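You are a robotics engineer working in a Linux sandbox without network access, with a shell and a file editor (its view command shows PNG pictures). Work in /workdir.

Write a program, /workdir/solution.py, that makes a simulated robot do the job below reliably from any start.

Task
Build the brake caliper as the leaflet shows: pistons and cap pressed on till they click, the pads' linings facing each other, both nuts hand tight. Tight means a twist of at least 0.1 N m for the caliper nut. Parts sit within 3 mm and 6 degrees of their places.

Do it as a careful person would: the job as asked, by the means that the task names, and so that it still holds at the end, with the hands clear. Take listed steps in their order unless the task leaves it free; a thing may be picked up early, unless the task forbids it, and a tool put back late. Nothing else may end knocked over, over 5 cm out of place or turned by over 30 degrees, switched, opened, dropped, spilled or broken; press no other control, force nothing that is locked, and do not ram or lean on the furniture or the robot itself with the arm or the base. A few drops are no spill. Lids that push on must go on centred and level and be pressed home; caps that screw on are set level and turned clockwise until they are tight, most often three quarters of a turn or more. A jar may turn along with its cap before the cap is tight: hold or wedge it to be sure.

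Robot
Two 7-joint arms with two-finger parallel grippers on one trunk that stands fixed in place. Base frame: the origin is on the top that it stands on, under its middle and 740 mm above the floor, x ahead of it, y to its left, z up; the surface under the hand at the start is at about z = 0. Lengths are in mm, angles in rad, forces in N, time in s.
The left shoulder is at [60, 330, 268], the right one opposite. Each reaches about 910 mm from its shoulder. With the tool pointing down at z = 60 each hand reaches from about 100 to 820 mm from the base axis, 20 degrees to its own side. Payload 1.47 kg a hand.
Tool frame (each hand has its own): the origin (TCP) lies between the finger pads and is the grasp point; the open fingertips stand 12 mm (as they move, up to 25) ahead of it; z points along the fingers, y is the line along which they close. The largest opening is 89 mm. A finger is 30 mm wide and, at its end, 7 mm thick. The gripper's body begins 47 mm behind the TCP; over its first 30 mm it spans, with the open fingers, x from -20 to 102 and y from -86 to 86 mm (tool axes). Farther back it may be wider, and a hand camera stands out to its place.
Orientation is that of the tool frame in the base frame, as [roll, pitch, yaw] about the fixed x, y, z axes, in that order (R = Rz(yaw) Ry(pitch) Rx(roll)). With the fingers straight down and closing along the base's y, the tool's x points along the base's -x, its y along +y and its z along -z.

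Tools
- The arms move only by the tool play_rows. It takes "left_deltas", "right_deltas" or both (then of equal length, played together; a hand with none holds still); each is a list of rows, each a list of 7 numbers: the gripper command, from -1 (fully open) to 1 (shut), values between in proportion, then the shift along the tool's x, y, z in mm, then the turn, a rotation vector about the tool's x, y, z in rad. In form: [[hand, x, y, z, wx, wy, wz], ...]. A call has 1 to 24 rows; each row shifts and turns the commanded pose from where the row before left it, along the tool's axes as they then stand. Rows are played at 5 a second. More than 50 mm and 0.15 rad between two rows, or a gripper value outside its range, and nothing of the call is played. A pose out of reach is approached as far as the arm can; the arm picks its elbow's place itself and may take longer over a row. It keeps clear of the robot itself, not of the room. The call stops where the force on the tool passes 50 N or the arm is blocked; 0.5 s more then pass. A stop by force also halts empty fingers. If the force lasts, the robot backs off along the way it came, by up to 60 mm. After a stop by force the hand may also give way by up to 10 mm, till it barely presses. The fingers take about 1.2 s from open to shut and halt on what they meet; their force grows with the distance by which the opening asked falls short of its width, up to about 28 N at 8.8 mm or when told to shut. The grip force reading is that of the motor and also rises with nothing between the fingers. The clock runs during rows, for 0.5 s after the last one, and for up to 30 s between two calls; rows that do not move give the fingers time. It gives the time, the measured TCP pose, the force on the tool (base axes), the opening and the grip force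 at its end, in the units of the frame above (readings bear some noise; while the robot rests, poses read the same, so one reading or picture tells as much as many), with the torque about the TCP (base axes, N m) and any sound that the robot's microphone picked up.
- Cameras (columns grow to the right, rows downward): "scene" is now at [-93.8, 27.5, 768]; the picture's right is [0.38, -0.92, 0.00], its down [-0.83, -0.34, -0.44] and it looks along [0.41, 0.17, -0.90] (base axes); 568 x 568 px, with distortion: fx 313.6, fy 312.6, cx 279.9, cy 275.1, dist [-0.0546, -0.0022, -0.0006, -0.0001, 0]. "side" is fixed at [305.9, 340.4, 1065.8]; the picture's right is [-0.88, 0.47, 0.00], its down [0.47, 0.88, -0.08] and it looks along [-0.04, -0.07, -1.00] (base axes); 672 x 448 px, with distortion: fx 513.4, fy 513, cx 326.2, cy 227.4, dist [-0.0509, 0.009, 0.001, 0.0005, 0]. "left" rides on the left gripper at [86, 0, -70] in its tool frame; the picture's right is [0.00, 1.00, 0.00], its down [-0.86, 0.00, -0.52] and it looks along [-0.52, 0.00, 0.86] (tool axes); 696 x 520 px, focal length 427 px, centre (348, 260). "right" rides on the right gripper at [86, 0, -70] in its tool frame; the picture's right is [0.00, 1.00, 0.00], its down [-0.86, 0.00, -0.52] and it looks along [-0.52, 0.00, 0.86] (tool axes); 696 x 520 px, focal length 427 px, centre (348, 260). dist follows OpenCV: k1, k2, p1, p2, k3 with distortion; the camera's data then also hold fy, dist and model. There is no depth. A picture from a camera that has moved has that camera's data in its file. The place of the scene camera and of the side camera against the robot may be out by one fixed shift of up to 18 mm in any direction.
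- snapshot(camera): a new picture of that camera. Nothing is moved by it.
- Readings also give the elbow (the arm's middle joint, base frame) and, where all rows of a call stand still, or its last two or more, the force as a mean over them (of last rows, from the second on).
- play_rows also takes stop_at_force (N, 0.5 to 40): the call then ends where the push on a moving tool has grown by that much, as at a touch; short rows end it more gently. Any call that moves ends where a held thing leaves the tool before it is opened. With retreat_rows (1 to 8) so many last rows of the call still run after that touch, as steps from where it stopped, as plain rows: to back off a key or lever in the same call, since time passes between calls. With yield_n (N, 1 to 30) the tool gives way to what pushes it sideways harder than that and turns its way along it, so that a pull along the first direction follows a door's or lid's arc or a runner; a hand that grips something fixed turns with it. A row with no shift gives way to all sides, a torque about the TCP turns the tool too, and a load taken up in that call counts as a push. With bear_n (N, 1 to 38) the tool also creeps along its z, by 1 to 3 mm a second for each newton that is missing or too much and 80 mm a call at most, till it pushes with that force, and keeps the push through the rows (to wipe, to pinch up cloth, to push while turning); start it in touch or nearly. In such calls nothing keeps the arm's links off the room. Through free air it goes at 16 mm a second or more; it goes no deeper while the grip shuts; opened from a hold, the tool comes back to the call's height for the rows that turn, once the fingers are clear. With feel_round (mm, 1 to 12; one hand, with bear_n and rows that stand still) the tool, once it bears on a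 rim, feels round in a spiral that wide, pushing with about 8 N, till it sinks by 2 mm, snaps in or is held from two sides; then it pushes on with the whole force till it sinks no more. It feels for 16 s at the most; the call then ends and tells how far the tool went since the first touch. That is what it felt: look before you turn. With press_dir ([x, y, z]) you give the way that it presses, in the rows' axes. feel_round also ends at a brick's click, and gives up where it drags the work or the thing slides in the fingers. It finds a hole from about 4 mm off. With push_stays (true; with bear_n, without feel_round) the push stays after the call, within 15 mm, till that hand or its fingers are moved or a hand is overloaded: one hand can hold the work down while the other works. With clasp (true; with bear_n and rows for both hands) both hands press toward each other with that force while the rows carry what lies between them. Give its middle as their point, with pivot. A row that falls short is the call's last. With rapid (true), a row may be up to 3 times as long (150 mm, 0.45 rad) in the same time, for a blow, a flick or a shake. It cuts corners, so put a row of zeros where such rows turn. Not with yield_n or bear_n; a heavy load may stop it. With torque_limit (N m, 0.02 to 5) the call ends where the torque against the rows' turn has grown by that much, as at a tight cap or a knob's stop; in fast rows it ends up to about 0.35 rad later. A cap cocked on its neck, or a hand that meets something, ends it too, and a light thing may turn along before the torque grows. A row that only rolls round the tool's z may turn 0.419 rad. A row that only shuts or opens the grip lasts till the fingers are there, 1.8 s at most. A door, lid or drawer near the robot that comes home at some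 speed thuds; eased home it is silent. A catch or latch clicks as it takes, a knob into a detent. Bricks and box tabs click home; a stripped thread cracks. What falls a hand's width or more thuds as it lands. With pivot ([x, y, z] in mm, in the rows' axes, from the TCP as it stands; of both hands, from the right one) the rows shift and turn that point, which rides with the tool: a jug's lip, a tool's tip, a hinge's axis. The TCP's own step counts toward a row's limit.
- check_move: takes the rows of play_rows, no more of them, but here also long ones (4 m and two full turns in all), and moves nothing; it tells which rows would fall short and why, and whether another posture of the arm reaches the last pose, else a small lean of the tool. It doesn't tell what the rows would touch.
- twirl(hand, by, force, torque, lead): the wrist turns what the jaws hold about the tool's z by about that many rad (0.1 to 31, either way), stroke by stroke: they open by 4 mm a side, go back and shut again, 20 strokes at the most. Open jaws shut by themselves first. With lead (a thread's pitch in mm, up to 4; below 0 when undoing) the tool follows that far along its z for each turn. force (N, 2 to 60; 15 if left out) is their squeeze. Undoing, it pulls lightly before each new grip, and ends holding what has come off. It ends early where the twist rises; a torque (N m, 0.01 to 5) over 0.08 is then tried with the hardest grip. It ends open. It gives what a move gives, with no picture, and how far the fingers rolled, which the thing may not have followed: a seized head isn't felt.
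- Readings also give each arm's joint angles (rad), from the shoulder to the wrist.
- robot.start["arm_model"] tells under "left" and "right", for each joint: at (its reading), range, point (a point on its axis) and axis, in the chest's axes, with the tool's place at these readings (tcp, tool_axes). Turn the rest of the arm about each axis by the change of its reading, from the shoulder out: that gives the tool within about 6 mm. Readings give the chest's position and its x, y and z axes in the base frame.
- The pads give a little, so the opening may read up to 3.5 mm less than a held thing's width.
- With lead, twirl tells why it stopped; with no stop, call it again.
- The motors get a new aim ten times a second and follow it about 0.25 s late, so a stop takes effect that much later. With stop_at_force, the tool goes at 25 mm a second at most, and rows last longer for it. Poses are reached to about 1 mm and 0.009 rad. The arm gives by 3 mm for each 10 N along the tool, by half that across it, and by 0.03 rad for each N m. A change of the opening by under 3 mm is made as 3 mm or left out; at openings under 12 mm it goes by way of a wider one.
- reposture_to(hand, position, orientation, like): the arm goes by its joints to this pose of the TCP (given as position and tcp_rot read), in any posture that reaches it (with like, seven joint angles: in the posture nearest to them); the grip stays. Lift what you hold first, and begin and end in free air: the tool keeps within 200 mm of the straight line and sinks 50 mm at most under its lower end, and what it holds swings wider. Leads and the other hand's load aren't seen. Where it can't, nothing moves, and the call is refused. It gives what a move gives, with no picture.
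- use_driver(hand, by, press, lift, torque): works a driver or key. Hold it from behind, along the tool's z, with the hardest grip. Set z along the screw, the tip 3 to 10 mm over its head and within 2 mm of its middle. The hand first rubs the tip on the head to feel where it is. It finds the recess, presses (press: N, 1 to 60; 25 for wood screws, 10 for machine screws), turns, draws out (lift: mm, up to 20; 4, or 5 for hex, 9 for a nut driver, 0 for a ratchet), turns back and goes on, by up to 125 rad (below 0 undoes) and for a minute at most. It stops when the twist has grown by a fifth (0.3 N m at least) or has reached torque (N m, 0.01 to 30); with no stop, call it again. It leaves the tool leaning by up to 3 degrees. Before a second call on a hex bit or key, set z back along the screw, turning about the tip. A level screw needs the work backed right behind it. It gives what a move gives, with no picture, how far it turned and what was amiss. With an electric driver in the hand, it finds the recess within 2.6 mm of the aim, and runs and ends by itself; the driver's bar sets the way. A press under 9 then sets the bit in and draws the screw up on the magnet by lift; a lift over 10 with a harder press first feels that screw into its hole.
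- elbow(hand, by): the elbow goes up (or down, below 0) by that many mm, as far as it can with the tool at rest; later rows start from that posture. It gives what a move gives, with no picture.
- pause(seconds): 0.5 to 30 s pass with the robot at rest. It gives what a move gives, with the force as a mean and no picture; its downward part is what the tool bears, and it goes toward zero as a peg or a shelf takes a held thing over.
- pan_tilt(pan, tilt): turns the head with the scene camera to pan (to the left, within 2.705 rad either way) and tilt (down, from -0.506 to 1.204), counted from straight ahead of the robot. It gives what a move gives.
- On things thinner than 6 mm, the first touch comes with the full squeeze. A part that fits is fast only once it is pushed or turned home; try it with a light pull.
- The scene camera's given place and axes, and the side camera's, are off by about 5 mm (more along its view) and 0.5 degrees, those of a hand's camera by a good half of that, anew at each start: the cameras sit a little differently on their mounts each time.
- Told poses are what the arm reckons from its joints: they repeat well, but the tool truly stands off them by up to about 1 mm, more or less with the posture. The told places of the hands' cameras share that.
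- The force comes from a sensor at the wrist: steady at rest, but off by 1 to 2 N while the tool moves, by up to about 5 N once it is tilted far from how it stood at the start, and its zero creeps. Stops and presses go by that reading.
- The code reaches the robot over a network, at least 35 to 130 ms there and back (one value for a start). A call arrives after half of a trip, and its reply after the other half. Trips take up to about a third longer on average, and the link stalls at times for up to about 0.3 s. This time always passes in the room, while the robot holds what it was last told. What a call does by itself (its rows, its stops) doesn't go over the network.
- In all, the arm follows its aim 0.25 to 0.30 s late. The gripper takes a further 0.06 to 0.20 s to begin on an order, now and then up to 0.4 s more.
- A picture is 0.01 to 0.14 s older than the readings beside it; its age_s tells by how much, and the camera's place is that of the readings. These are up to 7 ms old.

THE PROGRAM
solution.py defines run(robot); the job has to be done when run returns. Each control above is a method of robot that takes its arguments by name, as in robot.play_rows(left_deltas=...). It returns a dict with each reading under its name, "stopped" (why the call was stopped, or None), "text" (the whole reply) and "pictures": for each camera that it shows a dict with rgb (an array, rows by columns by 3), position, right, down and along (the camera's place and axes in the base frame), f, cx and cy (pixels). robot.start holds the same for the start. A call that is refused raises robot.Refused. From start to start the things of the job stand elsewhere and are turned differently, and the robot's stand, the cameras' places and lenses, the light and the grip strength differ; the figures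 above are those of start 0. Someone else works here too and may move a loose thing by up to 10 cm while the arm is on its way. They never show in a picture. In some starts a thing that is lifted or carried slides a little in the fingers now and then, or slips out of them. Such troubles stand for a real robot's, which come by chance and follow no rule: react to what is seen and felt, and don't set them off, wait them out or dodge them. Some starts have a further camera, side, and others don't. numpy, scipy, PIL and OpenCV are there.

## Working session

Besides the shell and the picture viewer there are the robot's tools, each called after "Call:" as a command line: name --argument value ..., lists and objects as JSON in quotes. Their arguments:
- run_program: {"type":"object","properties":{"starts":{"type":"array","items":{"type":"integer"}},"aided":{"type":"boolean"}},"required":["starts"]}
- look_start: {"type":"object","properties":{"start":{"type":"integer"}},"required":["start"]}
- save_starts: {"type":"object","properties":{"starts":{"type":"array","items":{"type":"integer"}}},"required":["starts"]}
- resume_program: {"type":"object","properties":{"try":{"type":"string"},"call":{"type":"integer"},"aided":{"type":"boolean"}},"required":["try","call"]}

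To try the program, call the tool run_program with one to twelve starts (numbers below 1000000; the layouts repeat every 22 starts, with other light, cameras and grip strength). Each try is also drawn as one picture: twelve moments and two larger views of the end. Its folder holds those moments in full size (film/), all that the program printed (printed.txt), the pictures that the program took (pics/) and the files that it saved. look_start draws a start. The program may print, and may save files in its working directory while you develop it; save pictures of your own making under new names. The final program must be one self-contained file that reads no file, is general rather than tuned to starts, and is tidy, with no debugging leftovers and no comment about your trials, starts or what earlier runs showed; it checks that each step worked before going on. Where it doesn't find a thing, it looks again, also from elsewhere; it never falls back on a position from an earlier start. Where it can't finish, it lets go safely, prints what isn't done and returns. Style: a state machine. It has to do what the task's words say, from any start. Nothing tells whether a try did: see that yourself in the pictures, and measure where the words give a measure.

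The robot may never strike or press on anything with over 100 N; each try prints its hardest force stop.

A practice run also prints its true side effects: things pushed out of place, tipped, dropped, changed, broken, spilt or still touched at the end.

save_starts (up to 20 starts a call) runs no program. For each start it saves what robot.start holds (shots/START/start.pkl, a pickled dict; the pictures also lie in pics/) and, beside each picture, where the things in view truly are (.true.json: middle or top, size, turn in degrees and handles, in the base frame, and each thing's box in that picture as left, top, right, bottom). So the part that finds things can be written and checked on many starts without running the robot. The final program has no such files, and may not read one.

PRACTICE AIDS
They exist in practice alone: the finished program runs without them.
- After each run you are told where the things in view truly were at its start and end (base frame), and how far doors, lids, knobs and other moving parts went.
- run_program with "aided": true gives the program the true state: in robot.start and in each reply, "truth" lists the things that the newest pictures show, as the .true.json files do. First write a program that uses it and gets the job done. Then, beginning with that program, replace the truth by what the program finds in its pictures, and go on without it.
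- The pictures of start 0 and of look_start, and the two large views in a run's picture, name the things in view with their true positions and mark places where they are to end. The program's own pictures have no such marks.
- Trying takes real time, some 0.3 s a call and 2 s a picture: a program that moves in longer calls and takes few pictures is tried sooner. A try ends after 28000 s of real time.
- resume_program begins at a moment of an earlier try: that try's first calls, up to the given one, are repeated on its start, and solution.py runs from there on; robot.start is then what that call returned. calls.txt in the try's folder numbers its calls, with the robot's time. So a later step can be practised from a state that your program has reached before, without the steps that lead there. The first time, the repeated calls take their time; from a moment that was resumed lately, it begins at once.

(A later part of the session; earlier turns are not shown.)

```bash
cd /workdir/dev; ls; wc -l src/*; cat src/h_find*
```

```text
armover.py
ba.py
build.sh
build_exp.py
build_resume.py
build_stress.sh
carve.py
common.py
dbg.py
ed.py
exp_detour.py
exp_drop.py
exp_margin.py
exp_refuse.py
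exp_stress.py
exp_stress2.py
exp_survey.py
geo_body.py
geo_fing.py
geo_pad.py
geo_parts.py
joint.py
lg.sh
lib0.py
m14.pkl
mock.py
mock_world.py
mont.py
setup_mock.py
sl.sh
solution_029.py
solution_031.py
solution_037.py
solution_041.py
src
src_037
src_041
t.py
t_drop.py
t_drop2.py
t_routes.py
t_survey.py
t_swings.py
tnear.py
tr.sh
   202 src/a_geom.py
   182 src/b_shapes.py
   186 src/c_vision.py
   152 src/e_kin.py
    57 src/f_camera.py
   370 src/g_arm.py
   204 src/h_find.py
   293 src/j_plan.py
   441 src/k_job.py
  2087 total


# --------------------------------------------------------------------------- finding things

TABLE = np.array([(70, -540), (500, 620)], float)
SURE, DOUBTFUL = 0.58, 0.45
MOUNTS = np.array([(60, 330), (60, -330), (0, 0)])
FINE = (4, 2.5, 1.5)


def around(thing, reach=None):
    """The area within some reach of a thing's centre; by default that which it may cover."""
    return thing.centre[:2] + np.array([[-1], [1]]) * (reach or thing.shape.radius)


def slack_of(kind, height):
    return [10, 10, height, kind.wobble, kind.wobble, 0.2]


def along_sight(view, shape, pose, rise):
    """The pose raised without changing its place in the view."""
    sight = view.eye - apply(pose, shape.centre)
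    return shift(*sight * rise / sight[2]) @ pose


def spun(shape, pose, axis):
    """The pose after half a turn about an axis through the shape's centre."""
    centre = apply(pose, shape.centre)
    return shift(*centre) @ turn(PI * axis) @ shift(*-centre) @ pose


def colour_share(view, thing, others):
    """What share of the thing's image has its colour. A pin that stands among other things mirrors theirs."""
    if thing.kind is PIN and abs(thing.pose[2, 2]) > 0.7 and others:
        return 1.0
    rim = cv2.convexHull(np.float32(drawn_edges(view, thing.shape, thing.pose, others)[1]))[:, 0]
    middle = (rim.min(0) + rim.max(0)) / 2
    inner, outer = (sample(view.smooth, np.vstack([middle + (rim - middle) * size for size in sizes]))
                    for sizes in ((0.25, 0.5, 0.75), (1.7, 2.2)))
    from_below = {LOWER_PAD: UPPER_PAD, UPPER_PAD: LOWER_PAD} if (view.eye - thing.centre) @ thing.pose[:3, 2] < 0 else {}
    return from_below.get(thing.kind, thing.kind).colour(inner, outer).mean()


def rated(views, kind, pose, others=()):
    """The thing at that pose, with a score for how much the views look like it."""
    thing = Thing(kind, pose)
    scores, shares = np.array([likeness(view, kind.shape, pose, others) for view in views]).T
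    if shares.max() > 0:
        scores *= [0.4 + 0.6 * colour_share(view, thing, others) if share else 0 for view, share in zip(views, shares)]
        thing.score = float(np.average(scores, weights=shares) * np.sqrt(shares.max()))
    return thing


def is_free(things, view, kind, point):
    """Whether a thing of the kind could lie at the point and be seen there."""
    if norm(MOUNTS - point[:2]).min() < 70:
        return False
    sight = point + unit(view.eye - point) * np.r_[0, Shape.RAY_STEPS][:, None]
    for thing in things:
        if thing.kind is PAD_BOARD and kind is not PARTS_BOARD:
            taken = norm(apply(inverse(thing.pose), point)[:2] - SOCKETS).min() < 13
        else:
            taken = thing.kind is not PARTS_BOARD and min(thing.distance(sight).min(), norm(thing.centre - point) - 10) < 3
        if taken:
            return False
    return True


def sightings(view, kind, ways, room, things, area, level):
    """Rough poses at which a view may show a thing of the kind that is none of the known things, the best first.

    With a `level` it is looked for at that height at least, and also on top of the known things.
    """
    shape = kind.shape
    seen = view.on_plane(np.array([(0, 0), (1, 0), (0, 0.7), (1, 0.7), (0.5, 1)]) * view.size, 0)[:, :2]
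    low, high = np.maximum(seen.min(0), area[0]), np.minimum(seen.max(0), area[1])
    if (high <= low).any():
        return []
    plan = view.from_above(low - 2 * shape.radius, high + 2 * shape.radius,
                           min(view.scale_at([*(low + high) / 2, 0]), 30 / shape.radius, 2.0))
    for thing in things:
        if thing.kind not in (PAD_BOARD, PARTS_BOARD, LEAFLET):
            for layer in thing.shape.layers:
                corners = apply(thing.pose, layer.corners)
                if not level or thing.kind is kind or corners[:, 2].max() > level + 20:
                    plan.blank(corners)
    height = max(apply(way, shape.corners)[:, 2].max() for way in [*ways, *kind.upright])
    tiles = np.ceil((high - low) / (0.35 * view.eye[2] * max(1.5 if level else 1, shape.radius / height))).astype(int)
    found = []
    for tile in np.ndindex(*tiles):
        place = low + (high - low) * np.add(tile, 0.5) / tiles
        poses = [shift(*place, max(level, room.floor(kind, place))) @ way for way in ways]
        found += search(plan, shape, poses, 0.55 * ((high - low) / tiles).max())[:12]
    found.sort(key=lambda entry: -entry[0])
    return (pose for _, pose in found if is_free(things, view, kind, apply(pose, shape.centre)))


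def recognised(view, kind, ways, room, things, area=TABLE, places=3, level=0):
    """The likeliest sightings in a view, fitted and rated."""
    groups = {}
    for pose in sightings(view, kind, ways, room, things, area, level):
        place = next((key for key in groups if norm(key - pose[:3, 3]) < kind.shape.radius), tuple(pose[:3, 3]))
        if place in groups or len(groups) < places:
            groups.setdefault(place, []).append(pose)
    found = []
    for pose in (pose for group in groups.values() for pose in group[:7 if kind.name == BODY.name else 3]):
        rise = max(level, room.floor(kind, apply(pose, kind.shape.centre))) - apply(pose, kind.shape.corners)[:, 2].min()
        pose = along_sight(view, kind.shape, pose, rise)
        reach = max(4.0, kind.shape.radius * view.scale_at(apply(pose, kind.shape.centre)) / 14)
        for start in (pose, spun(kind.shape, pose, Z)):
            fitted = fit([view], kind.shape, start, slack_of(kind, 4 if kind is HALF else 0.1), (reach, 0.7 * reach, *FINE[1:]))
            found.append(rated([view], kind, fitted))
    return sorted(found, key=lambda thing: -thing.score)


def distinct(things):
    """The things without those that take the place of an earlier one."""
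    kept = []
    for thing in things:
        if all(norm(thing.centre - other.centre) > 1.4 * thing.shape.radius for other in kept):
            kept.append(thing)
    return kept


def pinned_down(views, kind, poses, others=()):
    """The best that can be made of some rough poses with views from different sides."""
    found = []
    for view, pose in poses:
        heights = [along_sight(view, kind.shape, pose, rise) for rise in np.arange(-12, 12.5, 1.5)]
        pose = max(heights, key=lambda option: sum(likeness(v, kind.shape, option, others)[0] for v in views))
        found.append(rated(views, kind, fit(views, kind.shape, pose, slack_of(kind, 3), (6, *FINE), others), others))
    return max(found, key=lambda thing: thing.score, default=None)


def seen_closely(views, part, room, others, may_have_tumbled):
    """The part as two close views show it, at or near the place where it is thought to be."""
    def matches(ways):
        return [(view, thing.pose) for view, level in itertools.product(views, {0, foot * (foot > 11 and may_have_tumbled)})
                for thing in recognised(view, kind, ways, room, others, around(part, 25), 2, level)[:3]]

    def merit(thing):
        mark, side = MARKS.get(kind, (None, 0))
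        if side * thing.pose[2, 2] < 0.7:
            return thing.score
        return thing.score + (0.3 if np.mean([likeness(view, mark, thing.pose, others)[0] for view in views]) > 0.4 else -0.1)

    kind, foot = part.kind, apply(part.pose, part.shape.corners)[:, 2].min()
    poses = [(view, search(view, kind.shape, [part.pose], 5, others)[0][1]) for view in views]
    poses += matches(kind.upright + kind.fallen) + (matches(kind.tumbled) if may_have_tumbled else [])
    return max((pinned_down(views, kind, [pose], others) for pose in poses), key=merit)


def seen_in_seat(views, kind, seat, others):
    """The best match for a part in or just over its seat, upright or cocked."""
    def match(poses):
        found = pinned_down(views, kind, poses, others)
        if kind is PISTON:
            # The rim of an empty bore looks like a piston's, but it has no mouth.
            found.score = min(found.score, max(likeness(view, PISTON_MOUTH, found.pose, others)[0] for view in views))
        return found

    upright = match(itertools.product(views, (seat, shift(z=8) @ seat)))
    if upright.score > SURE:
        return upright
    centre, most = kind.shape.centre, min(0.4, 8 / kind.shape.radius)
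    tilts = np.vstack([circle(most * ring / 3, corners=6 * ring) for ring in (1, 2, 3)])
    poses = [seat @ shift(*centre + 12 * Z) @ turn([*tilt, 0]) @ shift(*-centre) for tilt in tilts]
    cocked = match((view, pose) for view in views for _, pose in search(view, kind.shape, poses, 10, others)[:4])
    return cocked if cocked.score > SURE + 0.07 else upright


def pins_in_sockets(views, board):
    """Pins that may stand in the board's sockets. They hardly show against it, so they get the benefit of the doubt."""
    poses = [board.pose @ shift(*socket, BOARD_TOP) for socket in SOCKETS]
    return [Thing(PIN, pose, 0.22 + max(rated([view], PIN, pose, [board]).score for view in views)) for pose in poses]


def leaflet_in(views, pose, spans, step):
    """The leaflet's pose within `spans` (x, y, turn) of a rough one: where the views are brighter inside its rim than outside."""
    middle = LEAFLET_SHAPE.points.mean(0)
    rims = middle + (LEAFLET_SHAPE.points - middle) * (1 + np.array([-step, step])[:, None, None] / 150)

    def contrast(view, option):
        pixels = view.project(apply(option, rims))
        inside, outside = np.log(sample(view.smooth, pixels).min(-1) + 10)
        return np.tanh(2 * (inside - outside)) @ view.shows(pixels).all(0)

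    grid = itertools.product(*(np.arange(-span, span + stride / 2, stride) for span, stride in zip(spans, step * np.array([1, 1.5, 0.005]))))
    options = [nudged(pose, np.array([x, y, 0, 0, 0, angle])) for x, y, angle in grid]
    return max(options, key=lambda option: sum(contrast(view, option) for view in views))


def cloth_in(view):
    """A heap for the cloth that the scene camera shows, if there is any."""
    mask = cv2.morphologyEx(RUST(view.smooth, None).astype(np.uint8), cv2.MORPH_CLOSE, np.ones((3, 3)))
    mask = cv2.morphologyEx(mask, cv2.MORPH_OPEN, np.ones((9, 9)))
    heaps = []
    for contour in cv2.findContours(mask, cv2.RETR_EXTERNAL, cv2.CHAIN_APPROX_SIMPLE)[0]:
        outline = hull(view.on_plane(contour[:, 0], 15)[:, :2])
        middle = outline.mean(0)
        if ConvexHull(outline).volume > 15000 and middle[0] > 400 and np.ptp(outline, axis=0).max() < 600:
            layers = [Layer((outline - middle) * size, 0, top, edges="t") for size, top in ((0.85, 30), (0.65, 110))]
            heaps.append(Thing(Kind("cloth", Shape(layers, 20), RUST, 0, []), shift(*middle)))
    return heaps
```

```bash
cd /workdir/dev; cat src/k_job*
```

```text
# --------------------------------------------------------------------------- the job

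@dataclass(eq=False)
class Step:
    """A part's seat in the body's frame; it engages `entry` mm above it, and is let go `let_go` mm above it."""

    kind: Kind
    seat: np.ndarray
    entry: float
    let_go: float
    most_lean: float
    part: Thing = None
    lift: float = 0.0
    layovers: int = 0
    fast: bool = False
    done: bool = False


def leaflet_steps():
    return [*(Step(PISTON, shift(*bore, 38), 18, 11, 30) for bore in BORES),
            *(Step(PIN, shift(*hole, 38), 18, 0, 50) for hole in PIN_HOLES),
            Step(LOWER_PAD, shift(0, 2, 60), 23, 0, 20),
            Step(UPPER_PAD, shift(0, 2, 69), 9, 0, 20),
            Step(HALF, shift(z=TOWER_TOP), STUD_TOP - TOWER_TOP, 0, 20),
            *(Step(NUT, shift(*stud, TOWER_TOP + 22), 14, 8, 30) for stud in STUDS),
            Step(CAP, shift(z=TOWER_TOP + 28.5), 7.5, 3, 30)]


MOST_SETBACKS, MOST_LAYOVERS = 9, 6
NOT_THERE, NOT_TAKEN = 0.15, 0.05
THREAD_PITCH, HAND_TIGHT, MOST_ROLL, STROKES = 1.25, 0.2, 55, (2.4, 1.2, 0.5, 0)
PRESS_FORCES = (12, 22, 30, 38, 38, 38)


class Job:
    """The state machine: each state is a method that returns the next one."""

    def __init__(self, robot):
        self.rig = Rig(robot)
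        self.room = self.rig.room
        self.mishaps = (Setback, robot.Refused)
        self.steps = leaflet_steps()
        self.scenery, self.duds = [], []
        self.last_seen = {kind: [] for kind in GRIPS}
        self.body = self.part = self.plan = None
        self.setbacks = 0

    def run(self):
        state = self.scan_room
        while state:
            try:
                state = state()
            except self.mishaps as mishap:
                state = self.retry(mishap, self.recover)

    def retry(self, reason, state=None):
        print("Setback:", reason)
        self.setbacks += 1
        return (state or self.choose) if self.setbacks <= MOST_SETBACKS + 2 else self.finish

    @property
    def step(self):
        return next((step for step in self.steps if not step.done), None)

    @property
    def fitted(self):
        return [step.part for step in self.steps if step.part]

    def wanted(self, kind):
        return sum(step.kind is kind and not step.part for step in self.steps)

    def loose(self, *kinds):
        return [thing for thing in self.room.all(*kinds) if thing not in self.fitted]

    @property
    def known(self):
        """The things in the room without the loose parts that are in doubt."""
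        return [thing for thing in self.room.things if thing.score > SURE or thing not in self.loose(*GRIPS)]

    def drop_doubles(self, part):
        """Forgets the sightings that only show the part over again."""
        for thing in self.loose(*GRIPS):
            if thing is not part and (thing.kind is part.kind or thing not in self.known) and part.holds_place_of(thing):
                self.room.things.remove(thing)

    def all_but(self, part):
        return [thing for thing in self.room.things if thing is not part]

    # ---- looking

    def views_of(self, target, distance, variant=0):
        arm, postures = viewpoint_pair(self.rig.arms, target, distance, self.setbacks + variant)
        return [arm.look_from(posture) for posture in postures]

    def overviews(self):
        """Views of the whole table; after a setback they are taken from other places."""
        views = []
        for y in (-305, -80, 400, 160):
            arm = self.rig.arms[y < 0]
            for share in (1, 0.5, 0):
                ahead, aside, swivel = share * np.sin(np.array([1.1, 2.0, -2.0]) * self.setbacks) * (70, 50, 0.25)
                eye = shift(215 + abs(ahead), y + aside, 335) @ turn(Z * swivel) @ turn(Y * (0.36 + abs(ahead) / 335))
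                posture, _ = arm.posture_for([eye @ DOWN @ shift(*-NOMINAL_MOUNT[:3, 3])])
                if posture is not None:
                    views.append(arm.look_from(posture))
                    break
        return views

    def merit(self, thing):
        """A thing's score, less for each time that nothing could be taken from its place."""
        return thing.score - sum(dud.score for dud in self.duds if dud.kind is thing.kind and norm(dud.centre - thing.centre) < 8)

    def urgency(self, part):
        """A part that lies on the body is taken first, then upright ones."""
        return self.merit(part) + (part.score > SURE) * (0.2 * part.pose[2, 2] + 0.2 + 0.4 * (part.centre[2] > DECK - 10))

    def take_stock(self, views, kind, count, remembered=()):
        """Adds the likeliest things of a kind to the room, remembered ones if none is seen for sure."""
        chosen = [replace(thing, score=min(thing.score, SURE)) for thing in remembered]

        def consider(found):
            chosen[:] = distinct(sorted([*chosen, *found], key=self.merit, reverse=True))[:count]

        if kind is PIN:
            consider(pin for board in self.room.all(PAD_BOARD) for pin in pins_in_sockets(views, board))
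        for ways in (kind.upright, kind.fallen):
            if ways and count and (kind is NUT or sum(self.merit(thing) > SURE for thing in chosen) < count):
                for view in views:
                    consider(recognised(view, kind, ways, self.room, self.known, places=count + 1 + 2 * self.setbacks))
        self.room.things += chosen
        return chosen

    def rummage(self, part):
        """Looks round the place where a part was last known to be: for any way that it can lie, and on top of other things too."""
        kind, known, views = part.kind, self.known, self.views_of(part.centre * [1, 1, 0], 300)
        tops = [(thing, thing.centre[2] + 4) for thing in known if thing.kind in (BODY, HALF) or thing in self.loose(*FLAT_PARTS)]
        perches = [(around(thing), top) for thing, top in [*tops, (self.body, TOWER_TOP + 2)] if norm((thing.centre - part.centre)[:2]) < 170]
        tilts = [list(ways) for _, ways in itertools.groupby(kind.upright + kind.fallen + kind.tumbled, lambda way: round(way[2, 2], 2))]
        found = [pinned_down(views, kind, [(view, thing.pose)], known)
                 for view, ways, (area, level) in itertools.product(views, tilts, [(around(part, 150), 1), *perches])
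                 for thing in recognised(view, kind, ways, self.room, known, area, 3, level)[:2] if thing.score > 0.3]
        found = [thing for thing in found if not any(other.holds_place_of(thing) for other in known)]
        self.room.things += sorted(found, key=self.merit)[-1:]

    def move_body(self, pose):
        self.body.pose = pose
        for step in self.steps:
            if step.part:
                step.part.pose = pose @ step.seat

    def refit_body(self, views, turns=(0,)):
        share = max(likeness(view, BODY_SHAPE, self.body.pose, self.fitted)[1] for view in views)
        if share < 0.25:
            return
        found = []
        for angle in turns:
            poses = [self.body.pose @ turn(Z * (angle + more)) for more in (0, 0.02, -0.02)]
            pose = search(views[0], BODY_SHAPE, poses, 6, self.fitted)[0][1]
            pose = fit(views, BODY_SHAPE, pose, [5, 5, 0.5, 0.003, 0.003, 0.05], others=self.fitted)
            found.append(rated(views, BODY, pose, self.fitted))
        best = max(found, key=lambda thing: thing.score)
        if best.score < DOUBTFUL * np.sqrt(share):
            self.body.score = 0.0
            raise Setback("the body is not where it was")
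        self.body.score = SURE
        self.move_body(best.pose)

    # ---- handling

    def release(self, arm, gap):
        arm.load = None
        arm.open_to(gap)
        arm.rise(HOVER)

    def put(self, place):
        arm, part = self.plan.arm, self.part
        arm.reach(descent(place @ inverse(self.plan.grasp)))
        arm.look()
        arm.glide(shift(z=22) @ place @ inverse(arm.grasp))
        arm.lower_load(place[2, 3], 1, arm.feel_round if part.kind is PIN else None)
        part.pose = place
        self.release(arm, self.plan.opening - 2)

    def poise(self, height, gap, strokes=(0,)):
        """Brings an upright hand over the seat; gives the arm and the pose with its fingertips so high above it."""
        def spot():
            return apply(self.body.pose @ self.step.seat, height * Z)

        planned = spot()
        arm, way = upright_way(self.rig.arms, planned, gap + 1, strokes)
        arm.open_to(gap)
        arm.reach(way)
        self.refit_body([arm.look()])
        return arm, shift(*spot() - planned) @ way[1]

    # ---- states

    def scan_room(self):
        for arm in sorted(self.rig.arms, key=lambda arm: -arm.effort(arm.posture, arm.parked) * self.setbacks):
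            arm.park()
        self.rig.call("pan_tilt", pan=0.15, tilt=1.1)
        picture = self.rig.robot.snapshot(camera="scene")["pictures"]["scene"]
        view = View(picture, frame(np.transpose([picture[key] for key in ("right", "down", "along")]), picture["position"]))
        rough = leaflet_in([view], shift(510, 150) @ LEAFLET.upright[0], (150, 400, 0.42), 12)
        self.scenery = [Thing(LEAFLET, leaflet_in([view], rough, (21, 27, 0.09), 3)), *cloth_in(view)]
        return self.survey

    def survey(self):
        views = self.overviews()
        before, self.room.things = copy(self.room), list(self.scenery)
        for leaflet in self.room.all(LEAFLET):
            leaflet.pose = leaflet_in(views, leaflet.pose, (30, 27, 0.03), 3)
        bodies = self.take_stock(views, CLOSED_BODY if any(part.kind is HALF for part in self.fitted) else BODY, 1, before.all(BODY))
        if not bodies or bodies[0].score < DOUBTFUL:
            self.room.things = before.things
            raise Setback("the body is not to be seen")
        self.body = self.body or bodies[0]
        twins = [bodies[0].pose @ turn(Z * angle) for angle in (0, PI)]
        self.move_body(max(twins, key=lambda pose: pose[:3, 0] @ self.body.pose[:3, 0]))
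        self.room.things[-1:] = [self.body, *self.fitted]
        for board in self.take_stock(views, PAD_BOARD, 1, before.all(PAD_BOARD)):
            if board.score > SURE:
                self.room.back, self.room.right = board.centre[0] + 405, min(board.centre[1] - 905, -480)
        self.take_stock(views, PARTS_BOARD, 1, before.all(PARTS_BOARD))
        for kind in (*FLAT_PARTS, PISTON, PIN, CAP, NUT):
            for part in self.take_stock(views, kind, self.wanted(kind)):
                if part.score > SURE:
                    self.drop_doubles(part)
        return self.inspect_body

    def inspect_body(self):
        step, views = self.step, self.views_of(self.body.centre, 220)
        self.refit_body(views, (0,) if self.fitted else (0, PI))
        if self.setbacks and step.part is None:
            seat = self.body.pose @ step.seat
            if seen_in_seat(views, step.kind, seat, self.room.things).score > SURE:
                step.part = self.part = Thing(step.kind, seat)
                self.room.things.append(step.part)
                return self.check
            places = self.last_seen[step.kind] = [part for part in self.last_seen[step.kind] if part not in self.fitted]
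            if places and sum(self.merit(thing) > SURE + 0.07 for thing in self.loose(step.kind)) < self.wanted(step.kind):
                places.insert(0, places.pop())
                self.rummage(places[0])
        return self.choose

    def choose(self):
        step = self.step
        if step is None:
            return self.finish
        if step.part is None:
            return self.inspect
        return self.check if step.fast else {PISTON: self.press, CAP: self.press, NUT: self.screw}.get(step.kind, self.check)

    def inspect(self):
        kind = self.step.kind
        if not self.loose(kind):
            raise Setback(f"no {kind.name} is to be seen")
        self.part = part = max(self.loose(kind), key=self.urgency)
        self.duds.append(replace(part, score=NOT_THERE))
        self.drop_doubles(part)
        views, others = self.views_of(part.centre, 160 + part.shape.radius / 2), self.all_but(part)
        may_have_tumbled = self.setbacks > 1 or any(thing not in self.fitted for thing in self.last_seen[kind])
        found = seen_closely(views, part, self.room, others, may_have_tumbled)
        weakest = min(rated([view], kind, found.pose, others).score for view in views)
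        if min(found.score, weakest + 0.1) < SURE - 0.015 * self.setbacks:
            raise Setback(f"the {kind.name} is not where it was")
        part.pose, part.score = found.pose, found.score
        self.duds[-1] = replace(part, score=NOT_TAKEN)
        self.last_seen[kind].append(part)
        self.drop_doubles(part)
        if part.pose[2, 2] > 0.997 and kind not in (PIN, HALF):
            level = nudged(part.pose, np.r_[0, 0, 0, rotvec(aligning(part.pose[:3, 2], Z))])
            part.pose = fit(views, part.shape, level, [2, 2, 2, 1e-4, 1e-4, 0.1], FINE, others)
            afloat = part.pose[2, 3] - self.room.floor(kind, part.centre)
            if abs(afloat) < 6:
                part.pose = shift(z=np.clip(afloat, -1.2, 1.2) - afloat) @ part.pose
        return self.pick

    def pick(self):
        rig, part, others = self.rig, self.part, self.all_but(self.part)
        self.plan = plan = direct_plan(rig, part, self.step, self.body) or handover_plan(rig, part) or layover_plan(rig, part)
        if plan is None:
            doubtful = [thing for thing in others if thing not in self.known and norm(thing.centre - part.centre) < 120]
            if not doubtful:
                raise Setback(f"no way to take the {part.kind.name}")
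            self.room.things.remove(min(doubtful, key=self.merit))
            return self.pick
        arm, grip = plan.arm, plan.grip
        arm.open_to(plan.opening)
        arm.reach(descent(part.pose @ inverse(plan.grasp)))
        view = arm.look()
        pose = search(view, part.shape, [part.pose], 3, others)[0][1]
        pose = fit([view], part.shape, pose, [2, 2, 0.05, 1e-4, 1e-4, 0.02], FINE, others)
        if rated([view], part.kind, pose, others).score < DOUBTFUL:
            raise Setback(f"the {part.kind.name} is not where it was")
        part.pose = pose
        tool = pose @ inverse(plan.grasp)
        arm.glide(shift(z=25) @ tool)
        deepest = shift(z=-1.5 * (abs(pose[2, 2]) < 0.6)) @ tool
        touched = arm.move(shift(z=4) @ tool, 2.5, stop_at_force=5) or arm.move(deepest, 1, stop_at_force=4)
        if arm.pose[2, 3] > tool[2, 3] + (1.5 if touched else 3):
            raise Setback(f"the fingers do not get down to the {part.kind.name}")
        arm.open_to(grip.squeezed_to)
        if abs(arm.gap - grip.width) > 5:
            self.duds[-1].score = NOT_THERE
            raise Setback(f"the fingers missed the {part.kind.name}")
        self.duds.pop()
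        arm.load, arm.grasp = part, plan.grasp.copy()
        arm.grasp[[0, 2], 3] = (inverse(arm.pose) @ pose)[[0, 2], 3]
        arm.rise(HOVER)
        return self.insert if plan.layover is None else self.hand_over if plan.relay else self.set_down

    def hand_over(self):
        plan, relay, part = self.plan, self.plan.relay, self.part
        giver, taker = plan.arm, relay.arm
        taker.open_to(relay.opening)
        giver.reach(thrust(plan.layover @ inverse(plan.grasp))[::-1])
        taker.travel(relay.posture)
        giver.look()
        standoff, tool = thrust(giver.pose @ giver.grasp @ inverse(relay.grasp))
        taker.glide(standoff)
        if not taker.move(tool, 5, stop_at_force=5):
            taker.open_to(0)
        if abs(taker.gap - relay.grip.width) > 5:
            taker.open_to(relay.opening)
            taker.glide(standoff)
            raise Setback(f"the other hand missed the {part.kind.name}")
        self.plan, part.pose = relay, relay.layover
        giver.load, taker.load, taker.grasp = None, part, relay.grasp.copy()
        giver.open_to(plan.opening)
        giver.glide(thrust(giver.aim)[0])
        return self.set_down

    def set_down(self):
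        self.put(self.plan.layover)
        self.step.layovers += 1
        return self.inspect if self.step.layovers <= MOST_LAYOVERS else self.finish

    def insert(self):
        arm, step, part = self.plan.arm, self.step, self.part
        _, seat, way = approach(arm, self.plan.grasp, part, step, self.body)
        if seat is None:
            raise Setback(f"the {part.kind.name} cannot be brought to its seat")
        arm.reach(way)
        # A piston would sink on till the fingertips strike the body, so it is not pushed; it drops the last bit.
        beyond, seek = (0, arm.tap_round) if part.kind is PISTON else (2.5, arm.feel_round)
        for _ in range(3):
            for lift in (12, 4):
                self.refit_body([arm.look()])
                arm.glide(shift(z=step.entry + lift) @ self.body.pose @ seat @ inverse(arm.grasp))
            left = arm.lower_load((self.body.pose @ seat)[2, 3] + step.let_go, beyond, seek)
            if left < SEATED and (arm.pose @ arm.grasp)[2, 2] > 0.99:
                step.part, step.lift, part.pose = part, step.let_go, self.body.pose @ step.seat
                self.release(arm, self.plan.grip.width + 8)
                return self.choose
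            arm.rise(step.entry + 20 - step.let_go - left)
        raise Setback(f"the {part.kind.name} does not go into its seat")

    def press(self):
        step = self.step
        arm, home = self.poise(step.kind.shape.corners[:, 2].max(), 0)
        arm.glide(shift(z=step.entry + 4) @ home)
        free_force = arm.read("force")
        if not arm.move(shift(z=-4) @ home, 1.5, stop_at_force=4) or arm.pose[2, 3] > home[2, 3] + 7:
            arm.rise(HOVER)
            return self.check
        for force in PRESS_FORCES:
            step.fast = "heard" in self.rig.reading or "heard" in arm.play(arm.still(6), bear_n=force)
            if step.fast:
                break
            give = (arm.read("force") - free_force) * [GIVE, GIVE, 0] @ arm.pose[:3, :3]
            arm.play([[arm.command, *give, 0, 0, 0]], bear_n=force)
        arm.aim = arm.pose
        arm.rise(HOVER)
        return self.check

    def screw(self):
        step, grip = self.step, GRIPS[NUT]
        arm, home = self.poise(grip.point[2] - grip.inset, grip.width + 12, STROKES)
        arm.glide(shift(z=25) @ home)
        rolled, stop = 0, None
        while rolled < MOST_ROLL and not stop:
            height = home[2, 3] + max(min(step.lift, step.let_go) - rolled * THREAD_PITCH / (2 * PI), 0)
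            if arm.pose[2, 3] > height + 2.5:
                arm.move(shift(z=height - arm.aim[2, 3]) @ arm.aim, 3, stop_at_force=4)
            if arm.pose[2, 3] > height + 3.5:
                break
            reply = arm.call("twirl", hand=arm.name, by=12, force=20, torque=HAND_TIGHT, lead=THREAD_PITCH)
            rolled, stop, arm.aim = rolled + max(reply.get("fingers rolled", 0), 3), reply["stopped"], arm.pose
        step.fast = "rose to the torque" in (stop or "")
        self.release(arm, grip.width + 12)
        return self.check

    def check(self):
        step, part = self.step, self.step.part
        for variant in range(3):
            views = self.views_of(part.centre, 170, variant)
            self.refit_body(views)
            found = seen_in_seat(views, step.kind, part.pose, self.all_but(part))
            if found.score > DOUBTFUL:
                break
        else:
            step.part, step.fast = None, False
            raise Setback(f"the {part.kind.name} is not in its seat")
        *aside, step.lift = found.centre - part.centre
        tilt = angle_between(found.pose[:3, 2], Z)
        if norm(np.array(aside)) > 3.5 or tilt > 0.14 or step.lift > step.let_go + 3:
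            step.part, step.fast, part.pose, part.score = None, False, found.pose, 1.0
            return self.retry(f"the {part.kind.name} sits wrongly")
        if part.kind in (PISTON, NUT, CAP) and (step.lift > 2.5 or not step.fast):
            step.fast = False
            return self.retry(f"the {part.kind.name} is not fast")
        step.done, self.setbacks = True, 0
        for arm in self.rig.arms:
            arm.refused.clear()
        return self.choose

    def recover(self):
        for arm in self.rig.arms:
            arm.withdraw()
            if arm.load:
                spots = free_spots(self.room, arm.load)[self.plan.returns - 1:] if self.plan.returns else []
                self.plan.returns += 1
                elsewhere = place_for(self.plan, arm.load, arm.load.pose, spots)
                self.put(arm.load.pose if elsewhere is None else elsewhere)
        return self.scan_room if self.setbacks <= MOST_SETBACKS else self.finish

    def finish(self):
        for action, arm in itertools.product((Arm.unload, Arm.withdraw, Arm.park), self.rig.arms):
            try:
                action(arm)
            except self.mishaps as mishap:
                print("Setback:", mishap)
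        undone = [step.kind.name for step in self.steps if not step.done]
        print("Not done: " + ", ".join(undone) if undone else "The caliper is built.")


def run(robot):
    Job(robot).run()
```

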